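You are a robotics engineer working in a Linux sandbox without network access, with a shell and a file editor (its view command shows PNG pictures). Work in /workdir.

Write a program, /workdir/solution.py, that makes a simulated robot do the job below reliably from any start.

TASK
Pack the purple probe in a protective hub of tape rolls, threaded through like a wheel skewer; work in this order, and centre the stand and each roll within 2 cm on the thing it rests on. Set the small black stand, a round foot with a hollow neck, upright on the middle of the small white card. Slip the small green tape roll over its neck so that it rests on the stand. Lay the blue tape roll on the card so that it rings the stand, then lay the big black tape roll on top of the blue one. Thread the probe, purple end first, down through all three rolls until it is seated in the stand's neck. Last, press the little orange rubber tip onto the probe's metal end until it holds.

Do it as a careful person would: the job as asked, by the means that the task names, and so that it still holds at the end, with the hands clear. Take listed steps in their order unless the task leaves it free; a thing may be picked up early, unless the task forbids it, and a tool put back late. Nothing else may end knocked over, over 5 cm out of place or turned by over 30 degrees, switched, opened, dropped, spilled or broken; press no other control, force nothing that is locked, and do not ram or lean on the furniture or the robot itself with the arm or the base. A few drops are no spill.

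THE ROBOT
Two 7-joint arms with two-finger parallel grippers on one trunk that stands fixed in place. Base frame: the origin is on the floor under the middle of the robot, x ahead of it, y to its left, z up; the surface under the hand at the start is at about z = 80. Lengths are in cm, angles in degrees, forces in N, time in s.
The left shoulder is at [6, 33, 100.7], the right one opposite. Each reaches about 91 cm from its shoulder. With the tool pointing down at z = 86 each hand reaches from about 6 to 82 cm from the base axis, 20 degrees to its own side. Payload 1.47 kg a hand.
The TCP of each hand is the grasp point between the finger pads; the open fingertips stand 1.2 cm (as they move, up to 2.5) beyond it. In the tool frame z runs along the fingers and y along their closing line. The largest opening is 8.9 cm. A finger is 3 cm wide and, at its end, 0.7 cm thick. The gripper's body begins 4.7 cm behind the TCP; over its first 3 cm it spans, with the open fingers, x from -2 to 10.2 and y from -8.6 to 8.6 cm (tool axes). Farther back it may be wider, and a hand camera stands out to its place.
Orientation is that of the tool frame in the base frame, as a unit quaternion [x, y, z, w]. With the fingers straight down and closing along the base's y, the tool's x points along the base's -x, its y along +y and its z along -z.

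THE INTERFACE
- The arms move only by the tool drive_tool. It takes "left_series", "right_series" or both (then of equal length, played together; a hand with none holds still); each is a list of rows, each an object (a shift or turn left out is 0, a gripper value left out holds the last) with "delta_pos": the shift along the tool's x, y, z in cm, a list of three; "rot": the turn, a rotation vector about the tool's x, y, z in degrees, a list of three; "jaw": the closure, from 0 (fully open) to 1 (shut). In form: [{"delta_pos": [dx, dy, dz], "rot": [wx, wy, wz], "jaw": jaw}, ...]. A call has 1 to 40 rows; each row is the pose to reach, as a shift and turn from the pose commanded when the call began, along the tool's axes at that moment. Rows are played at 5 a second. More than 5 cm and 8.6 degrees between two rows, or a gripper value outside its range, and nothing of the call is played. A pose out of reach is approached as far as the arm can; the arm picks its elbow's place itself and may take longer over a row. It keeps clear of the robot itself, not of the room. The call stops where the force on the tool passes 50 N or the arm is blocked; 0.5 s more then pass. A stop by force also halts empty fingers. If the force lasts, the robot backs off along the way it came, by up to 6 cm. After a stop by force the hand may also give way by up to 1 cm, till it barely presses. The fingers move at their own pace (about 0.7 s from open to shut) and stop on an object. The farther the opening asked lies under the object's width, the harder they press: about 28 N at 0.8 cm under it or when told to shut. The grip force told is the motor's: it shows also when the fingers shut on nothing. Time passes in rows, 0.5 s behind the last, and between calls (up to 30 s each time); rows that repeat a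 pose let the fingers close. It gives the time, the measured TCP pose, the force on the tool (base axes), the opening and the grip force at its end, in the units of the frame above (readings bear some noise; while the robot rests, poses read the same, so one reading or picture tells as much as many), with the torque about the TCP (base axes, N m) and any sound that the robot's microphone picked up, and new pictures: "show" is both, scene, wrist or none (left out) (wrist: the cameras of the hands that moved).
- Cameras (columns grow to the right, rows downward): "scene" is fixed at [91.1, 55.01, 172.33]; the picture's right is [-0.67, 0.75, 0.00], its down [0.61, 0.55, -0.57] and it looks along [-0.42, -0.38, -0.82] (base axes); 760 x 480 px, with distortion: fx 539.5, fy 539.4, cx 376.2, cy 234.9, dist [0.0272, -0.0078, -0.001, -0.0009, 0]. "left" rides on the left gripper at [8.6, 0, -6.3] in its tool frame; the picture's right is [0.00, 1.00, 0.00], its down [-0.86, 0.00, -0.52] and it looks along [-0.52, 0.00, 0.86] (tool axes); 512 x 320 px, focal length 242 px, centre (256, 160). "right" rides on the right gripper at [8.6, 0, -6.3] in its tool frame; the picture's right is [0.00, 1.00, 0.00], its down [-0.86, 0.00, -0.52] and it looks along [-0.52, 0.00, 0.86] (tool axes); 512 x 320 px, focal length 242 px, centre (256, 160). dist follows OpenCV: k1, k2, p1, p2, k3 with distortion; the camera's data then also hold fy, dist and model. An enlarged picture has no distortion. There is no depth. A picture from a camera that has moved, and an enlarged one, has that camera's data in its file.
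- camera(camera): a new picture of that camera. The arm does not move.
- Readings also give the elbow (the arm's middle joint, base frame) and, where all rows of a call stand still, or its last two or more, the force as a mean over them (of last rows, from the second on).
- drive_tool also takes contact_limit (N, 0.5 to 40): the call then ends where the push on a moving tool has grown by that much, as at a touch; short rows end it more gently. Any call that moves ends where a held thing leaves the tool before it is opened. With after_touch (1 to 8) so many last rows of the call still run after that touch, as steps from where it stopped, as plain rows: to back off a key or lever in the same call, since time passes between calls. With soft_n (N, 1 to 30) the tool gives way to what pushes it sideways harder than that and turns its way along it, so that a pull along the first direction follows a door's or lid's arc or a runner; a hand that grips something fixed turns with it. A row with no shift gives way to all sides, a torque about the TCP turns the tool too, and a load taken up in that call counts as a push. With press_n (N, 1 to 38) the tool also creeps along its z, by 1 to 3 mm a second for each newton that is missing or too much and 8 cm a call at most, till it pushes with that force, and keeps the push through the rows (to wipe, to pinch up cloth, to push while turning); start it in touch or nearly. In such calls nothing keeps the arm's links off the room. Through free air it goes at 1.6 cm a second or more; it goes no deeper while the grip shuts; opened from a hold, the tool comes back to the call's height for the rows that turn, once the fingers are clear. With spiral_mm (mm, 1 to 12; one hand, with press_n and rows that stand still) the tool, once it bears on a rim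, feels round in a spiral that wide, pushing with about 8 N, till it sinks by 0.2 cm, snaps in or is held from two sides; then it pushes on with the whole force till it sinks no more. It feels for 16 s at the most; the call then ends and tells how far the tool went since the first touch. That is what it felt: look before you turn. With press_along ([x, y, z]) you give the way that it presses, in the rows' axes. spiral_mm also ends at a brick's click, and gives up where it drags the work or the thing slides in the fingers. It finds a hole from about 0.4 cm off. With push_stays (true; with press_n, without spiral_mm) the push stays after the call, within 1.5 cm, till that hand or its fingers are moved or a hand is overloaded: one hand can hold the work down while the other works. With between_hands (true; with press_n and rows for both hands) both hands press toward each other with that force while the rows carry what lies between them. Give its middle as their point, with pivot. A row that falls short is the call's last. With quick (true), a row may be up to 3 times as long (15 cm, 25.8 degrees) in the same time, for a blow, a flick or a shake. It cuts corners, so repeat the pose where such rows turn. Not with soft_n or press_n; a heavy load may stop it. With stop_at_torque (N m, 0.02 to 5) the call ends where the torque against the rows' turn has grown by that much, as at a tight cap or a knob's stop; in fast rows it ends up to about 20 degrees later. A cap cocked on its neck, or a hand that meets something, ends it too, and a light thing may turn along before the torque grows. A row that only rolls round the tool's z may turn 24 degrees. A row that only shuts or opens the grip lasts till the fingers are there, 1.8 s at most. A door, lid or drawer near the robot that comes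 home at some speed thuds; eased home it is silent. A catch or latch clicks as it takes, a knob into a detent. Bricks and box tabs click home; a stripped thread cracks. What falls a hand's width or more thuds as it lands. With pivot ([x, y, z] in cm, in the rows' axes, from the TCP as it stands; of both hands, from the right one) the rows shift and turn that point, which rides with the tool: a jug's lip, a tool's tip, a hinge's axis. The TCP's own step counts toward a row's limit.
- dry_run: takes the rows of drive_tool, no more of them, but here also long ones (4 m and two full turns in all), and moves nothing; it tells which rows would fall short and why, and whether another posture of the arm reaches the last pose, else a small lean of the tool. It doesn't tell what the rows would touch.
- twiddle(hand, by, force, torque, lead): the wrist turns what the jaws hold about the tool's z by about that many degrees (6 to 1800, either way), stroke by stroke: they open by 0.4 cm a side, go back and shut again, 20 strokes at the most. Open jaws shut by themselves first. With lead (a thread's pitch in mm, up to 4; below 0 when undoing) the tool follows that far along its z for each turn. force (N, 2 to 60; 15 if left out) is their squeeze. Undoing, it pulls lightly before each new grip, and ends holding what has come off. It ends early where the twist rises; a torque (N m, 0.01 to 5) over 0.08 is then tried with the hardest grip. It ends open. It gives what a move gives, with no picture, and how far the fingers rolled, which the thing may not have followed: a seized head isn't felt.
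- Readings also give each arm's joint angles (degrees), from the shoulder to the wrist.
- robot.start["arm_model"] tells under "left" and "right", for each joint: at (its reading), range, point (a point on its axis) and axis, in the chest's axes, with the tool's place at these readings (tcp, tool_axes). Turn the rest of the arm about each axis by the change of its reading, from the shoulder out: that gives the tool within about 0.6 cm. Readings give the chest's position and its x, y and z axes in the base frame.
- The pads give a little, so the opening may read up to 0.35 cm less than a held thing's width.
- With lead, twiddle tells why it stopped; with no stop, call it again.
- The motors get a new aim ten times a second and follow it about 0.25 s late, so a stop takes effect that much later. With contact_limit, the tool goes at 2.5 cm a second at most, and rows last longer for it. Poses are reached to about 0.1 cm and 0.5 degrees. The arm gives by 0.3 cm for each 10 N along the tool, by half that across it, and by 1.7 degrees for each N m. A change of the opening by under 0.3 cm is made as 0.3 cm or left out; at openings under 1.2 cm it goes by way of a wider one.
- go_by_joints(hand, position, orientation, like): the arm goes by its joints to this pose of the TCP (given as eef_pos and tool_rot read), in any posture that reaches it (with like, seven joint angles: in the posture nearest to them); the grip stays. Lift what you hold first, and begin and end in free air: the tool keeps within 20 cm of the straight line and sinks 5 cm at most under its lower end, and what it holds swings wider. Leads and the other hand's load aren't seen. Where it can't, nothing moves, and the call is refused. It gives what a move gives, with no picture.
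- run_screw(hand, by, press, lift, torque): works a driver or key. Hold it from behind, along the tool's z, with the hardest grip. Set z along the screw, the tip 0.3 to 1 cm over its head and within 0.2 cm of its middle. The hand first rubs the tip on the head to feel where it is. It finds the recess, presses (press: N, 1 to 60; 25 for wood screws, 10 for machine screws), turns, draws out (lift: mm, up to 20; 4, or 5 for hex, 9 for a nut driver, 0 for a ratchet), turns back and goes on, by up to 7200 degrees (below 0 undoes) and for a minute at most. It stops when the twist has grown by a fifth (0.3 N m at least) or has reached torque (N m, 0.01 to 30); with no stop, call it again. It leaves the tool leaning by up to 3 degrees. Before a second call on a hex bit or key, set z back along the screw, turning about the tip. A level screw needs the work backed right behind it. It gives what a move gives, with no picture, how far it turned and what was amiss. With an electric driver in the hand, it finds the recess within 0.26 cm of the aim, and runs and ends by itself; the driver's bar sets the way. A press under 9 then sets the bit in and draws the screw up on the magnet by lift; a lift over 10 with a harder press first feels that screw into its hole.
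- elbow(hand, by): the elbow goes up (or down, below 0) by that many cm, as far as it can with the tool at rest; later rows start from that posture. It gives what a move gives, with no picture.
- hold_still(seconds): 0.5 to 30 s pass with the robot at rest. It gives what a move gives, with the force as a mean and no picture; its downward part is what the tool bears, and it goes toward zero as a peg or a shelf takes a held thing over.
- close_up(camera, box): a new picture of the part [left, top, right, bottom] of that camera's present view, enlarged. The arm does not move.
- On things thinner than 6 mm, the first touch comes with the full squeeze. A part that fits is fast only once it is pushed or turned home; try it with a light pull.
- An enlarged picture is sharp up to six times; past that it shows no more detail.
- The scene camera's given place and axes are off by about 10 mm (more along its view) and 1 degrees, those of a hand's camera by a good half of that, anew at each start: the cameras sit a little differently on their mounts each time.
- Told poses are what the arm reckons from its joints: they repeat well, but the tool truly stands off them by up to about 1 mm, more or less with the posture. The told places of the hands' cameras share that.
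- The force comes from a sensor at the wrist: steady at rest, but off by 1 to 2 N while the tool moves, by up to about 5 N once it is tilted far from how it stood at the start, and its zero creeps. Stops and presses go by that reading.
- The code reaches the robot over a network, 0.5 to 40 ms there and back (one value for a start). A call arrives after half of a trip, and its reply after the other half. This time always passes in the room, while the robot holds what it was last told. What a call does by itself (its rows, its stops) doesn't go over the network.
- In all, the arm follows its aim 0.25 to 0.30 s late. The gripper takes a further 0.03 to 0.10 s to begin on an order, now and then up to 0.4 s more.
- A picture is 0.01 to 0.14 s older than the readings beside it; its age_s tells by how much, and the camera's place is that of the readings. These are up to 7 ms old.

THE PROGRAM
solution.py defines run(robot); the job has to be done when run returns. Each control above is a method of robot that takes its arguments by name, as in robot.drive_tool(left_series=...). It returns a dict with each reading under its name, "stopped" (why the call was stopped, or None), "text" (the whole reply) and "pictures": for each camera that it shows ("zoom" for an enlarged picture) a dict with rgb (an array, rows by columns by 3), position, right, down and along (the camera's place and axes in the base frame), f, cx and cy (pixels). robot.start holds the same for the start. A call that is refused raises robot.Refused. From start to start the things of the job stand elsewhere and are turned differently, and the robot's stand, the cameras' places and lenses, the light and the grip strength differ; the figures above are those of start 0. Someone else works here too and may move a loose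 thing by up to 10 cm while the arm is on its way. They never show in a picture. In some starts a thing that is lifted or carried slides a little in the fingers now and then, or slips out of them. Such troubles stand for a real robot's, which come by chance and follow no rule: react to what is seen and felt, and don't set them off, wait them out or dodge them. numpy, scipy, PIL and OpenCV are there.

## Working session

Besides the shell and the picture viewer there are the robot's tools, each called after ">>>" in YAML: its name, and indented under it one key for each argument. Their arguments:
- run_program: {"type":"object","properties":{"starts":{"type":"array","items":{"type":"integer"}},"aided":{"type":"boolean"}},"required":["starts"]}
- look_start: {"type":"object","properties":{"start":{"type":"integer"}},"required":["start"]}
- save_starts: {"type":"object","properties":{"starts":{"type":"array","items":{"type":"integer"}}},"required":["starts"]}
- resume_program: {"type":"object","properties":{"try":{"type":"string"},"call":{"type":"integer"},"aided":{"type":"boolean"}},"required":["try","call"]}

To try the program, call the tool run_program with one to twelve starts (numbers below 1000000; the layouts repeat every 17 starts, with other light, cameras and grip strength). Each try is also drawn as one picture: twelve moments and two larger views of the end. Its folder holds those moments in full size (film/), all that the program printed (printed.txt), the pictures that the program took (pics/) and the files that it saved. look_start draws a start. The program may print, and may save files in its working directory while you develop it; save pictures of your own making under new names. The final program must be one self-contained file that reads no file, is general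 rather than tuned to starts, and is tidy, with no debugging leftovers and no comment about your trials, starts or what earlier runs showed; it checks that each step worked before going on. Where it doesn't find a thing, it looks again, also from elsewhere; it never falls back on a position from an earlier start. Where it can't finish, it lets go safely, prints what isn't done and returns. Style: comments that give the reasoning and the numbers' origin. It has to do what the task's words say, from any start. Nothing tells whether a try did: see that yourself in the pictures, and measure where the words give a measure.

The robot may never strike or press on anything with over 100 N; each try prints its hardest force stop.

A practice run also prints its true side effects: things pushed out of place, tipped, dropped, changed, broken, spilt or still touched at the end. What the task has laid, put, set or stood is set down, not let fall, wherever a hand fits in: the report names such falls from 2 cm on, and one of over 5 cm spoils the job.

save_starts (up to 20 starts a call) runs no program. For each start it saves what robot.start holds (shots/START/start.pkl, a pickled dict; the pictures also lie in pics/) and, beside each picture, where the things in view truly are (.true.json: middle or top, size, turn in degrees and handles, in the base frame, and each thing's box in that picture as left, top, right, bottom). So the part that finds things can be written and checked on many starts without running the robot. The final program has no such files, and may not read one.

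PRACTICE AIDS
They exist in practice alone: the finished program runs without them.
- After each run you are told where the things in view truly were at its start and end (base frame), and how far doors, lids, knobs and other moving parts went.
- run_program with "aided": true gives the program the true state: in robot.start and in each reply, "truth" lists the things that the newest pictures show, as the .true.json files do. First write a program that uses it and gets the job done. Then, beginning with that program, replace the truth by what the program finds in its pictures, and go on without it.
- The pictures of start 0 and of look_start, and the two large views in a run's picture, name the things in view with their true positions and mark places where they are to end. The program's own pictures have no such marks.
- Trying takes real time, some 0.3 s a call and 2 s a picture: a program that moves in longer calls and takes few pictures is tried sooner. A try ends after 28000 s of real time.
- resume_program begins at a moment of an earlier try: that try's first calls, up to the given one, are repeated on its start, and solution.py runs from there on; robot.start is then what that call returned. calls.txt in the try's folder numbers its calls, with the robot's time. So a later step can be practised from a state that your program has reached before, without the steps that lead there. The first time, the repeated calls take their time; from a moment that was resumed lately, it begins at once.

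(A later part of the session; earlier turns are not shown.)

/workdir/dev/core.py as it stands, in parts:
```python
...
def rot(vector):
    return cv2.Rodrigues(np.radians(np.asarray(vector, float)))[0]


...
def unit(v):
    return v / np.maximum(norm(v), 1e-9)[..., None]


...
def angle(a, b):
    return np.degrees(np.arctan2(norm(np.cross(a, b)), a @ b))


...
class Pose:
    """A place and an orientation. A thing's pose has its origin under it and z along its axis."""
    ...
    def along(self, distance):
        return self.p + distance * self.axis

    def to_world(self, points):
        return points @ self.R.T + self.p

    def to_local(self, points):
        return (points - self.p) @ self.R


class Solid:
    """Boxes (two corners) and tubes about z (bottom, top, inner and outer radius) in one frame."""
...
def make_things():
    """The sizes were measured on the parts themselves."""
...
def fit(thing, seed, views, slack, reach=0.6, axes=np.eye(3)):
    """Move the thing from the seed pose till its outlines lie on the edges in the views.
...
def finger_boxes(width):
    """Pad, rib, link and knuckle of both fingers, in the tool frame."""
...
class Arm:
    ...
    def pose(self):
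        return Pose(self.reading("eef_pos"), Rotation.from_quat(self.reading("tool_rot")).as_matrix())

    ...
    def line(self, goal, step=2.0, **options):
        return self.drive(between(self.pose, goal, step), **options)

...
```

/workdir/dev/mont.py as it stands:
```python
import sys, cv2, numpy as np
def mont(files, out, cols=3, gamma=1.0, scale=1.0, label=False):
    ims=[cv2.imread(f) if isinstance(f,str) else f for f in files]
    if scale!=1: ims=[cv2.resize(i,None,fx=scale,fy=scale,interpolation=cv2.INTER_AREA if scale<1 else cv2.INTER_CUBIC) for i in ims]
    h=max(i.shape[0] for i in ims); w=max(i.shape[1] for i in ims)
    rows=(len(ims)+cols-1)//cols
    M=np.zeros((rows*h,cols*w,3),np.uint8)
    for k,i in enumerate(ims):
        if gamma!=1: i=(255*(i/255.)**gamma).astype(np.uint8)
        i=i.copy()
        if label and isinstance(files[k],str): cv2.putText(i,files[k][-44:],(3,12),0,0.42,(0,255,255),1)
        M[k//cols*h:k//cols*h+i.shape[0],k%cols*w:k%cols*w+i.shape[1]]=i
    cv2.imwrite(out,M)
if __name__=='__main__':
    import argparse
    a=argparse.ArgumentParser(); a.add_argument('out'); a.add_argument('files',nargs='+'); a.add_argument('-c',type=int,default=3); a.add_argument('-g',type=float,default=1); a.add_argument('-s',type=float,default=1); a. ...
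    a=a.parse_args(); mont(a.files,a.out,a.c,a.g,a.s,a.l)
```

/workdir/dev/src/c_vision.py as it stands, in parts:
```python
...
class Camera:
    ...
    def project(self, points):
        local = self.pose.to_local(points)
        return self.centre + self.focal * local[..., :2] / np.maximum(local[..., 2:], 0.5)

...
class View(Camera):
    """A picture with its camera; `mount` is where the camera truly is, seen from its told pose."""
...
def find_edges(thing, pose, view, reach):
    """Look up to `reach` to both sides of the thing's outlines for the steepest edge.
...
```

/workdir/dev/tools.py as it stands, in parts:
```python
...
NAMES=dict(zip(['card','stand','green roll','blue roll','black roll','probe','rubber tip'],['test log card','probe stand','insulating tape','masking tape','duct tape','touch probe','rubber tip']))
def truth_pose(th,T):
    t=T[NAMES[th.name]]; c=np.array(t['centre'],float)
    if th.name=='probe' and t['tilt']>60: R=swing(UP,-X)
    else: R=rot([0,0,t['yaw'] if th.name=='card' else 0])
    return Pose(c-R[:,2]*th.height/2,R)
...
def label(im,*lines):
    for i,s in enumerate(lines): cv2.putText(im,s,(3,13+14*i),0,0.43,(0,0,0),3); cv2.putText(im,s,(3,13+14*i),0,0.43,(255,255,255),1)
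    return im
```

>>> run_program:
  starts: [7,11,3]
  aided: true

```text
start 7: the program ran to its end; ended at 102 s after 67 calls; force stops 0; side effects: none; picture: runs/011_start7/film.png
truly, at the start (base frame, cm): probe stand middle [62.0, 6.7, 82.7], turned 70.0 degrees; test log card middle [41.4, -2.7, 80.0], turned -73.0 degrees; insulating tape middle [46.2, 16.0, 80.9], turned -137.0 degrees; masking tape middle [44.0, 35.7, 81.2], turned 147.0 degrees; duct tape middle [50.1, -46.1, 82.4], turned -144.0 degrees; touch probe middle [40.6, -20.0, 80.8], turned -90.0 degrees; probe stand well top [62.0, 6.7, 80.8], turned 70.0 degrees; plus jog button middle [64.2, 27.3, 85.6], slid to -0.0 (shut 0.0, open 0.4); minus jog button middle [64.2, 31.3, 85.6], slid to -0.0 (shut 0.0, open 0.4); sweep button middle [64.2, 35.7, 85.6], slid to -0.0 (shut 0.0, open 0.4); stop knob middle [69.3, 24.9, 87.9], slid to 0.0 (shut 0.0, open 0.8); rubber tip middle [58.0, -12.0, 81.1], turned -90.0 degrees; speed dial middle [68.9, 37.3, 86.1], turned to 40.0 degrees (shut -40.0, open 40.0); angle dial middle [73.1, 30.7, 86.1], turned to 120.0 degrees (shut -120.0, open 120.0); meter switch middle [66.3, -26.7, 85.7], turned to 60.0 degrees (shut 0.0, open 60.0); log button middle [63.7, -33.5, 85.2], slid to -0.0 (shut 0.0, open 0.4)
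truly, at the end (base frame, cm): probe stand middle [62.0, 6.7, 82.7], turned 70.0 degrees; test log card middle [41.4, -2.7, 80.0], turned -73.0 degrees; insulating tape middle [46.2, 16.0, 80.9], turned -137.0 degrees; masking tape middle [44.0, 35.7, 81.2], turned 147.0 degrees; duct tape middle [50.1, -46.1, 82.4], turned -144.0 degrees; probe stand well top [62.0, 6.7, 80.8], turned 70.0 degrees; rubber tip middle [58.0, -12.0, 81.1], turned -90.0 degrees; meter switch middle [66.3, -26.7, 85.7], turned to 60.0 degrees (shut 0.0, open 60.0); stop knob middle [69.3, 24.9, 87.9], slid to 0.0 (shut 0.0, open 0.8); plus jog button middle [64.2, 27.3, 85.6], slid to -0.0 (shut 0.0, open 0.4); tare button middle [67.5, -31.3, 85.2], slid to -0.0 (shut 0.0, open 0.4); log button middle [63.7, -33.5, 85.2], slid to -0.0 (shut 0.0, open 0.4); turntable middle [80.4, 0.0, 90.9], turned to 90.0 degrees (shut 0.0, open 90.0); white bar middle [82.2, 0.0, 95.0], turned -90.0 degrees; force plate middle [82.2, 0.0, 93.7], slid to -0.0 (shut 0.0, open 0.0); minus jog button middle [64.2, 31.3, 85.6], slid to -0.0 (shut 0.0, open 0.4)
truly, parts that move: plus jog button slides from 0 (shut) to 4 (open) mm: -0 at the start, -0 to -0 on the way, -0 at the end; minus jog button slides from 0 (shut) to 4 (open) mm: -0 at the start, -0 to -0 on the way, -0 at the end; sweep button slides from 0 (shut) to 4 (open) mm: -0 at the start, -0 to -0 on the way, -0 at the end; stop knob slides from 0 (shut) to 8 (open) mm: 0 at the start, 0 to 0 on the way, 0 at the end; speed dial turns from -40 (shut) to 40 (open) degrees: 40 at the start, 40 to 40 on the way, 40 at the end; angle dial turns from -120 (shut) to 120 (open) degrees: 120 at the start, 120 to 120 on the way, 120 at the end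; meter switch turns from 0 (shut) to 60 (open) degrees: 60 at the start, 60 to 60 on the way, 60 at the end; log button slides from 0 (shut) to 4 (open) mm: -0 at the start, -0 to -0 on the way, -0 at the end
 -4.  18.  53. 116. -18.  54. -32.] None
left [-0.2   0.05 -0.03] [-23. -15.  51. 137.  52.  50. -96.] None
left [ 0.15  0.05 -0.01] [-26. -58.  78. 136.  46.  47.  26.] None
left [-0.06 -0.05 -0.  ] [-88. -66. 101.  60.  38. 109. 118.] None
cannot [41.4         2.46616729 94.74201416]
left [ 0.04 -0.02 -0.03] [-87. -36. 125.  86.  18.  83. -53.] None
left [-0.04  0.   -0.04] [-89. -34. 124.  74.  15.  95. -52.] None
left [-0.03 -0.16  0.06] [-116.  -39.  130.   76.   19.   76. -103.] None
left [ 0.09  0.08 -0.07] [ -94.  -19.  125.  111.   -6.   43. -122.] None
left [-0.05 -0.04 -0.01] [-102.  -52.   95.   91.   61.   82.  109.] None
left [ 0.01  0.04 -0.04] [-96. -49.  90.  94.  58.  84. 110.] None
cannot [46.2 16.  91. ]
cannot [46.2 16.  91. ]
cannot [45.3059346  18.4564245  90.65585085]
left [ 0.03 -0.02  0.05] [-96. -49.  90.  94.  58.  84. 110.] None
cannot [44.  35.7 96. ]
cannot [44.  35.7 96. ]
cannot [42.68988436 39.29951313 95.49570223]
left [ 0.04  0.   -0.05] [-96. -49.  90.  94.  58.  84. 110.] None
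cannot [ 30.  45. 110.]
right [-0.03  0.01  0.05] [  4. -24.  11. 122.  -0.  63.  15.] None
right [-0.03  0.02 -0.04] [12. -1. 28. 89. -0. 91. 41.] None
right [-0.1   0.02  0.03] [ 12.  -1.  28. 117.   1.  64.  40.] None
right [ 0.    0.04 -0.04] [ 14.  -1.  27. 117.   0.  63. -50.] None
right [ 0.01  0.   -0.01] [ 13.  -1.  27. 117.   0.  63. 130.] None
right [ 0.01 -0.03  0.02] [ 14.   5.  27. 125.  -3.  51. 133.] None
right [ 0.02 -0.07 -0.08] [ 12.   6.  30. 125.  -4.  51.  73.] None
right [0.   0.09 0.01] [  9.   6.  32. 125.  -4.  50.  14.] None
right [ 0.   -0.05  0.02] [  6.   6.  35. 125.  -4.  50. -46.] None
right [-0.01  0.03  0.06] [ -1. -14.  22. 140.  45.  51. -98.] None
right [ 0.05 -0.01 -0.11] [-19. -57.  72. 146.  45.  44.  22.] None
right [-4.81 -4.82 -0.  ] [-33. -56.  80. 131.  32.  55.  55.] None
cannot [41.4        -7.86616729 94.74201416]
cannot [41.4         2.46616729 94.74201416]
cannot [ 36.59  -0.71 102.06]
cannot [ 50.1 -46.1  98. ]
cannot [ 50.1 -46.1  98. ]
cannot [ 48.7190673  -49.89408141  97.46844289]
cannot [ 36.59  -0.71 100.  ]
cannot [ 40.6 -20.   92. ]
cannot [ 40.6 -20.   92. ]
cannot [ 39.60856114 -22.72395588  91.61836925]
cannot [ 36.59  -0.71 100.  ]
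cannot [ 58. -12.  89.]
right [ 0.07 -0.11  0.01] [-109.  -37.  120.  100.   34.   65.   -0.] None
right [-0.09  0.05  0.04] [-99. -41. 103. 112.  61.  64.  88.] None
right [0.04 0.02 0.02] [-94. -35.  92. 103.  51.  75.  96.] None
cannot [ 30. -45. 110.]

start 11: the program ran to its end; ended at 180 s after 95 calls; force stops 0; side effects: none; picture: runs/011_start11/film.png
truly, at the start (base frame, cm): probe stand middle [65.4, 11.2, 82.7], turned 25.0 degrees; test log card middle [49.3, 12.9, 80.0], turned 113.0 degrees; insulating tape middle [51.7, 27.4, 80.9], turned 19.0 degrees; masking tape middle [54.6, 41.7, 81.2], turned -151.0 degrees; duct tape middle [43.0, -26.0, 82.4], turned -174.0 degrees; touch probe middle [45.6, -15.0, 80.8], turned -90.0 degrees; probe stand well top [65.4, 11.2, 80.8], turned 25.0 degrees; rubber tip middle [63.0, -7.0, 81.1], turned -90.0 degrees; meter switch middle [71.3, -21.7, 85.7], turned to 60.0 degrees (shut 0.0, open 60.0); log button middle [68.7, -28.5, 85.2], slid to -0.0 (shut 0.0, open 0.4); plus jog button middle [69.2, 32.3, 85.6], slid to -0.0 (shut 0.0, open 0.4); tare button middle [72.5, -26.3, 85.2], slid to -0.0 (shut 0.0, open 0.4); minus jog button middle [69.2, 36.3, 85.6], slid to -0.0 (shut 0.0, open 0.4); clear button middle [72.5, -30.7, 85.2], slid to -0.0 (shut 0.0, open 0.4); sweep button middle [69.2, 40.7, 85.6], slid to -0.0 (shut 0.0, open 0.4); stop knob middle [74.3, 29.9, 87.9], slid to 0.0 (shut 0.0, open 0.8)
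truly, at the end (base frame, cm): probe stand middle [65.4, 11.2, 82.7], turned 25.0 degrees; test log card middle [49.3, 12.9, 80.0], turned 113.0 degrees; insulating tape middle [51.7, 27.4, 80.9], turned 19.0 degrees; masking tape middle [54.6, 41.7, 81.2], turned -151.0 degrees; duct tape middle [43.0, -26.0, 82.4], turned -174.0 degrees; touch probe middle [45.6, -15.0, 80.8], turned -90.0 degrees; probe stand well top [65.4, 11.2, 80.8], turned 25.0 degrees; go button middle [69.2, 48.7, 85.6], slid to -0.0 (shut 0.0, open 0.4); minus jog button middle [69.2, 36.3, 85.6], slid to -0.0 (shut 0.0, open 0.4); plus jog button middle [69.2, 32.3, 85.6], slid to -0.0 (shut 0.0, open 0.4); stop knob middle [74.3, 29.9, 87.9], slid to 0.0 (shut 0.0, open 0.8); angle dial middle [78.1, 35.7, 86.1], turned to 120.0 degrees (shut -120.0, open 120.0); thin bar middle [70.0, 63.5, 81.8], turned -87.0 degrees; round bar middle [70.5, 79.5, 81.8], turned -96.0 degrees; turntable controller cord middle [91.9, 52.5, 81.7]
truly, parts that move: meter switch turns from 0 (shut) to 60 (open) degrees: 60 at the start, 60 to 60 on the way, 60 at the end; log button slides from 0 (shut) to 4 (open) mm: -0 at the start, -0 to -0 on the way, -0 at the end; plus jog button slides from 0 (shut) to 4 (open) mm: -0 at the start, -0 to -0 on the way, -0 at the end; tare button slides from 0 (shut) to 4 (open) mm: -0 at the start, -0 to -0 on the way, -0 at the end; minus jog button slides from 0 (shut) to 4 (open) mm: -0 at the start, -0 to -0 on the way, -0 at the end; clear button slides from 0 (shut) to 4 (open) mm: -0 at the start, -0 to -0 on the way, -0 at the end; sweep button slides from 0 (shut) to 4 (open) mm: -0 at the start, -0 to -0 on the way, -0 at the end; stop knob slides from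 0 (shut) to 8 (open) mm: 0 at the start, 0 to 0 on the way, 0 at the end
41. -124.] None
left [-0.03  0.05  0.04] [-114.  -46.  105.   86.   54.   79.  108.] None
left [ 0.01 -0.06 -0.05] [-96. -39.  94.  99.  49.  78. 109.] None
left [0.07 0.1  0.18] [-113.   -4.  119.  124.    4.   54. -116.] None
left [-0.05 -0.07 -0.03] [-109.   -5.  115.  124.    6.   54.    3.] None
left [0.02 0.1  0.02] [-76.  -8.  73. 131.  29.  50.  89.] None
cannot [ 50.83  29.96 100.  ]
left [-0.02  0.02 -0.04] [-83.  50.  96. 109. -50.  82. -95.] None
left [ 0.01 -0.06  0.03] [-83.  24.  83. 111. -26.  68.   9.] None
left [-0.01  0.04 -0.02] [-83.   9.  65. 115.   7.  60.  88.] None
left [-0.01 -0.05  0.01] [-84.   5.  65. 110.  11.  68.  86.] None
cannot [ 30.  45. 110.]
right [ 0.12 -0.02  0.04] [  6. -24.   9. 121.  -2.  63.  16.] None
cannot [ 49.3  12.9 114. ]
right [ 0.1  -0.05 -0.04] [ 29.  36.  26.  70. -15.  78.  55.] None
right [-0.15  0.   -0.02] [ 21.  38.  40.  71. -24.  79. -31.] None
right [0.05 0.05 0.08] [ 40.  34.  10.  70.  -6.  76. 140.] None
right [-0.03 -0.03 -0.04] [ 40.  36.   9.  80.  -6.  64. 140.] None
right [ 0.04 -0.03 -0.04] [ 32.  37.  20.  80. -14.  65.  84.] None
right [-0.02  0.03  0.02] [ 24.  40.  32.  79. -22.  67.  29.] None
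right [-0.01 -0.06 -0.09] [ 18.  43.  42.  79. -29.  69. -28.] None
right [ 0.   -0.03  0.04] [-27.  29.  69. 115.  -5.  35. -52.] None
right [0.02 0.   0.04] [ 32.  16.  30. 109. -46.  50.  88.] None
cannot [49.3        19.70650159 94.06256544]
right [0.02 0.03 0.03] [ 19.  19.  24. 100.   5.  52. 128.] None
cannot [49.3        18.06616729 94.74201416]
right [-0.02 -0.01 -0.05] [ 19.  16.  24.  91.   5.  64. 130.] None
right [-0.14  0.02 -0.06] [  -2.  -19.   11.  134.    4.   65. -113.] None
right [ 0.08  0.01 -0.01] [-19. -21.  27. 133.  10.  66.   2.] None
right [-0.03 -0.01 -0.07] [-36. -30.  28. 141.  31.  66.  87.] None
right [-0.06 -0.01  0.  ] [-36. -31.  27. 138.  30.  70.  88.] None
right [ 0.03  0.03 -0.05] [ -3.  -4.  27. 129.   2.  54. -97.] None
right [0.06 0.02 0.07] [ -6.  -4.  29. 129.   3.  55.  23.] None
right [-0.02 -0.05  0.01] [-11. -14.  27. 141.  26.  45. 108.] None
right [ 0.01 -0.04 -0.05] [-11. -20.  24. 132.  24.  60. 111.] None
right [-0.08  0.12  0.09] [ -6.  43.  45.  81. -31.  69. -78.] None
right [ 0.04 -0.04 -0.01] [  7.  37.  24.  81. -15.  66.  33.] None
right [ 0.11 -0.09  0.05] [ 13.  25.   8. 100.  11.  45. 123.] None
right [-0.1   0.13 -0.02] [ 14.  11.   8. 101.  11.  58. 126.] None
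right [ 0.02 -0.17 -0.13] [ 14. -46. -24. 128. -17.  95. -96.] None

start 3: the program ran to its end; ended at 159 s after 89 calls; force stops 0; side effects: none; picture: runs/011_start3/film.png
truly, at the start (base frame, cm): probe stand middle [61.9, 7.3, 82.7], turned 26.0 degrees; test log card middle [39.9, -3.5, 80.0], turned 28.0 degrees; insulating tape middle [38.7, 9.3, 80.9], turned 133.0 degrees; masking tape middle [54.2, 35.9, 81.2], turned 4.0 degrees; duct tape middle [43.7, -39.3, 82.4], turned -167.0 degrees; touch probe middle [40.6, -15.0, 80.8], turned -90.0 degrees; probe stand well top [61.9, 7.3, 80.8], turned 26.0 degrees; plus jog button middle [64.2, 32.3, 85.6], slid to -0.0 (shut 0.0, open 0.4); minus jog button middle [64.2, 36.3, 85.6], slid to -0.0 (shut 0.0, open 0.4); stop knob middle [69.3, 29.9, 87.9], slid to 0.0 (shut 0.0, open 0.8); rubber tip middle [58.0, -7.0, 81.1], turned -90.0 degrees; home button middle [64.2, 44.7, 85.6], slid to -0.0 (shut 0.0, open 0.4); meter switch middle [66.3, -21.7, 85.7], turned to 60.0 degrees (shut 0.0, open 60.0); angle dial middle [73.1, 35.7, 86.1], turned to 120.0 degrees (shut -120.0, open 120.0); log button middle [63.7, -28.5, 85.2], slid to -0.0 (shut 0.0, open 0.4); go button middle [64.2, 48.7, 85.6], slid to -0.0 (shut 0.0, open 0.4)
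truly, at the end (base frame, cm): probe stand middle [61.9, 7.3, 82.7], turned 26.0 degrees; test log card middle [39.9, -3.5, 80.0], turned 28.0 degrees; insulating tape middle [38.7, 9.3, 80.9], turned 133.0 degrees; masking tape middle [54.2, 35.9, 81.2], turned 4.0 degrees; duct tape middle [43.7, -39.3, 82.4], turned -167.0 degrees; touch probe middle [40.6, -15.0, 80.8], turned -90.0 degrees; probe stand well top [61.9, 7.3, 80.8], turned 26.0 degrees; sweep button middle [64.2, 40.7, 85.6], slid to -0.0 (shut 0.0, open 0.4); minus jog button middle [64.2, 36.3, 85.6], slid to -0.0 (shut 0.0, open 0.4); home button middle [64.2, 44.7, 85.6], slid to -0.0 (shut 0.0, open 0.4); plus jog button middle [64.2, 32.3, 85.6], slid to -0.0 (shut 0.0, open 0.4); speed dial middle [68.9, 42.3, 86.1], turned to 40.0 degrees (shut -40.0, open 40.0); rubber tip middle [58.0, -7.0, 81.1], turned -90.0 degrees; stop knob middle [69.3, 29.9, 87.9], slid to 0.0 (shut 0.0, open 0.8); drive switch middle [68.9, 48.3, 86.1], turned to 60.0 degrees (shut 0.0, open 60.0); meter switch middle [66.3, -21.7, 85.7], turned to 60.0 degrees (shut 0.0, open 60.0)
truly, parts that move: plus jog button slides from 0 (shut) to 4 (open) mm: -0 at the start, -0 to -0 on the way, -0 at the end; minus jog button slides from 0 (shut) to 4 (open) mm: -0 at the start, -0 to -0 on the way, -0 at the end; stop knob slides from 0 (shut) to 8 (open) mm: 0 at the start, 0 to 0 on the way, 0 at the end; home button slides from 0 (shut) to 4 (open) mm: -0 at the start, -0 to -0 on the way, -0 at the end; meter switch turns from 0 (shut) to 60 (open) degrees: 60 at the start, 60 to 60 on the way, 60 at the end; angle dial turns from -120 (shut) to 120 (open) degrees: 120 at the start, 120 to 120 on the way,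 120 at the end; log button slides from 0 (shut) to 4 (open) mm: -0 at the start, -0 to -0 on the way, -0 at the end; go button slides from 0 (shut) to 4 (open) mm: -0 at the start, -0 to -0 on the way, -0 at the end
-49.] None
left [ 0.   -0.14  0.05] [-118.  -36.  135.   78.   16.   74. -101.] None
left [ 0.04  0.08 -0.01] [ -99.  -16.  130.  111.  -11.   44. -119.] None
left [ 0.01  0.01 -0.06] [-102.  -50.   97.   91.   59.   81.  109.] None
left [-0.01  0.03  0.  ] [-96. -46.  91.  95.  56.  82. 111.] None
cannot [38.7  9.3 91. ]
cannot [38.7  9.3 91. ]
cannot [37.8059346  11.7564245  90.65585085]
left [ 0.02 -0.04 -0.02] [-96. -46.  91.  94.  56.  83. 111.] None
left [-0.01  0.    0.02] [-119.   -7.  113.  115.    7.   63. -129.] None
left [ 0.    0.01 -0.02] [-106.  -18.   96.  114.   20.   65.  -18.] None
left [0.02 0.05 0.  ] [-113.  -34.   84.  116.   50.   78.   63.] None
cannot [ 52.91  39.55 100.  ]
cannot [ 30.  45. 110.]
right [ 0.08 -0.06  0.14] [  4. -24.  11. 121.  -0.  63.  14.] None
right [-0.12  0.05  0.  ] [11. -4. 28. 93.  2. 91. 40.] None
right [ 0.04  0.1  -0.03] [ 12.  -4.  28. 121.   2.  63.  39.] None
right [ 0.06 -0.07 -0.05] [ 16.  -4.  25. 121.   2.  63. -51.] None
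right [-0.08  0.02  0.06] [ 10.  -4.  31. 121.   2.  63. 129.] None
right [-0.03  0.01 -0.11] [ 10.   2.  31. 128.  -1.  50. 132.] None
right [0.07 0.04 0.05] [  9.   2.  32. 128.  -1.  50.  72.] None
right [ 0.04 -0.07  0.03] [  8.   2.  32. 129.  -1.  50.  12.] None
right [0.01 0.03 0.04] [  8.   2.  33. 128.  -2.  50. -47.] None
right [ 0.   -0.03 -0.04] [  3. -18.  18. 143.  44.  51. -97.] None
right [ 0.02 -0.01 -0.01] [-14. -59.  69. 148.  45.  45.  23.] None
right [-0.09  0.05 -0.03] [-74. -61.  96.  84.  33.  99. 112.] None
cannot [39.9        -8.66616729 94.74201416]
right [ 0.08 -0.04  0.04] [-78. -23. 119. 103.  10.  76. -52.] None
right [-0.01  0.06  0.  ] [-77. -21. 116.  92.   7.  88. -52.] None
cannot [ 43.7 -39.3  98. ]
cannot [ 43.7 -39.3  98. ]
right [-0.19 -0.01  0.12] [-140.   34.  125.  135.  -14.   65.  105.] None
right [-0.02  0.03  0.05] [-141.   35.  127.  132.  -14.   69.  107.] None
right [-0.04  0.01  0.03] [-68.  52. 109. 134. -50.  76. -53.] None
right [ 0.04 -0.01  0.05] [-85.  28. 117. 137. -29.  60.  51.] None
right [ 0.04 -0.02 -0.01] [-118.   30.  137.  151.  -13.   43.  141.] None
right [-0.09 -0.01 -0.02] [-118.   37.  143.  141.  -13.   59.  144.] None
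right [0.06 0.11 0.09] [-26.  53.  75.  92. -52.  76. -63.] None
right [-0.11  0.02 -0.08] [-18.  40.  58.  94. -36.  67.  49.] None
right [ 0.02 -0.08  0.06] [-20.  23.  46. 113.  -8.  41. 137.] None
right [-0.04 -0.02  0.  ] [-26.  15.  52. 103.  -1.  57. 135.] None
cannot [ 30. -45. 110.]
```

```bash
cd /workdir; cat > /tmp/t.py <<'E'
import sys; sys.path.insert(0,'/workdir/dev')
from tools import *
from scipy.optimize import least_squares
things=make_things(); card,stand,green,blue,black,probe,tip=things
def blockers(d):
    return [(Solid(boxes=finger_boxes(d['width'])),Pose(*d['tool']))]+[(t.solid,truth_pose(t,d['T'])) for t in things if NAMES[t.name] in d['T']]
def P6(x): return Pose(x[:3],rot(x[3:6]))
def calib(obs,c0,free_f=False,zs=0.2,size=False):
    def res(x,split=False):
        m=P6(x[:6]); c=Pose(c0.p+x[6:9],rot([0,0,x[9]])@c0.R); out=[]
        for told,pl,n,w in obs:
            n2=n*[1+x[10]/100,1+x[10]/100,1]
            out.append(w*np.sum(n2*(told@m).to_local(c.to_world(pl*(1+np.r_[x[11:13],0]/[635,381,1]))),axis=1))
        if split: return out
        return np.r_[np.concatenate(out)/0.05/4,x[:3]/0.5,x[3:6]/0.6,x[8]/zs,x[10]/(1 if free_f else 1e-4),x[11:13]/(10 if size else 1e-4)]
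    r=least_squares(res,np.zeros(13)); return r.x,res(r.x,True)
out={}
for s in (7,11,3):
  D=pickle.load(open(f'runs/011_start{s}/data.pkl','rb'))
  for arm in ('left','right'):
    obs=[]
    for d in D:
        if d['arm']!=arm or d['tag']!='card': continue
        v=View(d['p'],d['gains'],blockers=blockers(d)); c0=truth_pose(card,d['T'])
        p,q=fit(card,c0,[v],[1,1,1,2,2,2],reach=1.2); p,q=fit(card,p,[v],[1,1,1,2,2,2],reach=0.3)
        pl,n,sc,cl=find_edges(card,p,v,0.15); ok=(abs(np.sum(n*(pl-v.pose.p),1))<0.05)&(cl>0.9)
        obs.append((v.told,p.to_local(pl[ok]),n[ok]@v.pose.R,1.0))
    x,r=calib(obs,c0); print(s,arm,len(obs),'mount',x[:6].round(3),'card',x[6:10].round(3),'rms',np.array([np.std(a) for a in r]).round(3)); out[s,arm]=x[:6]
    x,r=calib(obs,c0,True,2,True); print('      free',x[:6].round(3),'card',x[6:13].round(3),'rms',np.std(np.concatenate(r)).round(3))
pickle.dump(out,open('/tmp/mounts.pkl','wb'))
E
python3 /tmp/t.py
```

```text
7 left 12 mount [ 0.018  0.106 -0.087  0.045 -0.386 -0.222] card [ 0.024 -0.02   0.158 -0.06 ] rms [0.017 0.008 0.007 0.021 0.021 0.012 0.006 0.014 0.03  0.042 0.027 0.014]
      free [ 0.017  0.085 -0.149 -0.036 -0.386 -0.221] card [ 0.024 -0.02   0.163 -0.063 -0.161  2.974  1.479] rms 0.021
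7 right 11 mount [-0.222  0.456  0.687  0.085  0.031  0.436] card [-0.029 -0.213 -0.08   0.207] rms [0.02  0.023 0.018 0.008 0.028 0.021 0.016 0.015 0.015 0.037 0.026]
      free [-0.225  0.44   0.517  0.006  0.034  0.43 ] card [-0.028 -0.212 -0.098  0.213  0.105  5.231  3.14 ] rms 0.023
11 left 13 mount [-0.094  0.61  -0.298 -0.162 -0.039  0.63 ] card [ 0.028 -0.044  0.071 -0.57 ] rms [0.012 0.024 0.013 0.012 0.011 0.008 0.013 0.015 0.006 0.054 0.014 0.017
 0.032]
      free [-0.094  0.626 -0.424 -0.143 -0.043  0.639] card [ 0.027 -0.044  0.071 -0.58   0.328  1.976  0.812] rms 0.023
11 right 10 mount [ 0.228  0.016 -1.353  0.092  0.034  0.232] card [ 0.052  0.111  0.008 -0.73 ] rms [0.012 0.019 0.01  0.015 0.007 0.016 0.009 0.027 0.008 0.01 ]
      free [ 0.224  0.005 -1.282  0.067  0.038  0.241] card [ 0.053  0.112  0.011 -0.739 -0.311  0.177 -0.485] rms 0.017
3 left 13 mount [-0.059 -0.287 -0.343 -0.04  -0.362 -0.63 ] card [-0.09   0.025  0.082 -0.449] rms [0.028 0.012 0.01  0.042 0.014 0.028 0.016 0.013 0.01  0.047 0.019 0.043
 0.02 ]
      free [-0.058 -0.309 -0.364 -0.111 -0.364 -0.635] card [-0.09   0.024  0.083 -0.442 -0.223  2.048  1.198] rms 0.027
3 right 12 mount [ 0.215 -0.615  0.427 -0.372 -0.075  0.129] card [ 0.125 -0.051  0.061 -0.866] rms [0.013 0.02  0.007 0.021 0.011 0.014 0.008 0.012 0.01  0.011 0.007 0.009]
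      free [ 0.214 -0.601  0.255 -0.351 -0.073  0.126] card [ 0.125 -0.05   0.063 -0.862  0.491  2.203  1.332] rms 0.015
```

```bash
cd /workdir; cat > /tmp/t.py <<'E'
import sys; sys.path.insert(0,'/workdir/dev')
from tools import *
things=make_things(); card,stand,green,blue,black,probe,tip=things
M=pickle.load(open('/tmp/mounts.pkl','rb'))
def P6(x): return Pose(x[:3],rot(x[3:6]))
def side(v,pose,h0,h1,r,s):
    a=pose.axis; u=unit(np.cross(a,v.pose.p-pose.along((h0+h1)/2)))
    hs=np.arange(h0,h1,1/s); rs=np.arange(-r,r,1/s)
    G=pose.p+hs[None,:,None]*a+rs[:,None,None]*u
    im=cv2.remap(v.rgb[:,:,::-1].copy(),v.project(G).astype(np.float32),None,cv2.INTER_CUBIC)
    im=(255*(np.clip(im,0,255)/255)**.7).astype(np.uint8); ov=im.copy()
    for h in np.arange(np.ceil(h0*5)/5,h1,0.2): x=int((h-h0)*s); cv2.line(ov,(x,0),(x,999),(0,255,255) if abs(h-round(h))<.01 else (255,255,0),1)
    for h in np.arange(-1,1.01,0.2): y=int((h+r)*s); cv2.line(ov,(0,y),(9999,y),(255,255,0),1)
    im=cv2.addWeighted(im,.8,ov,.2,0)
    for h in range(int(np.ceil(h0)),int(h1)+1): cv2.putText(im,str(h),(int((h-h0)*s),12),0,.5,(0,0,255),1)
    return label(im,'','ang %.0f'%angle(a,v.pose.p-pose.along((h0+h1)/2)))
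ims=[]
for s in (11,3):
  D=pickle.load(open(f'runs/011_start{s}/data.pkl','rb'))
  ds=[d for d in D if d['tag']=='probe']
  vs=[View(d['p'],d['gains'],P6(M[s,d['arm']]),[(Solid(boxes=finger_boxes(d['width'])),Pose(*d['tool']))]) for d in ds]
  p0=truth_pose(probe,ds[0]['T']); p,q=fit(probe,p0,vs,[1,1,.1,.1,.1,3]); print((p.p-p0.p).round(2),q)
  p=Pose([p0.p[0],p.p[1],p.p[2]],p.R)
  for v in vs: ims.append(side(v,p,-1,13.6,1.2,105))
mont(ims,'/tmp/m1.png',1)
E
python3 /tmp/t.py
```

```text
[ 0.01  0.03 -0.07] 0.6579245344062485
[ 0.13 -0.1  -0.06] 0.6248426222679728
```

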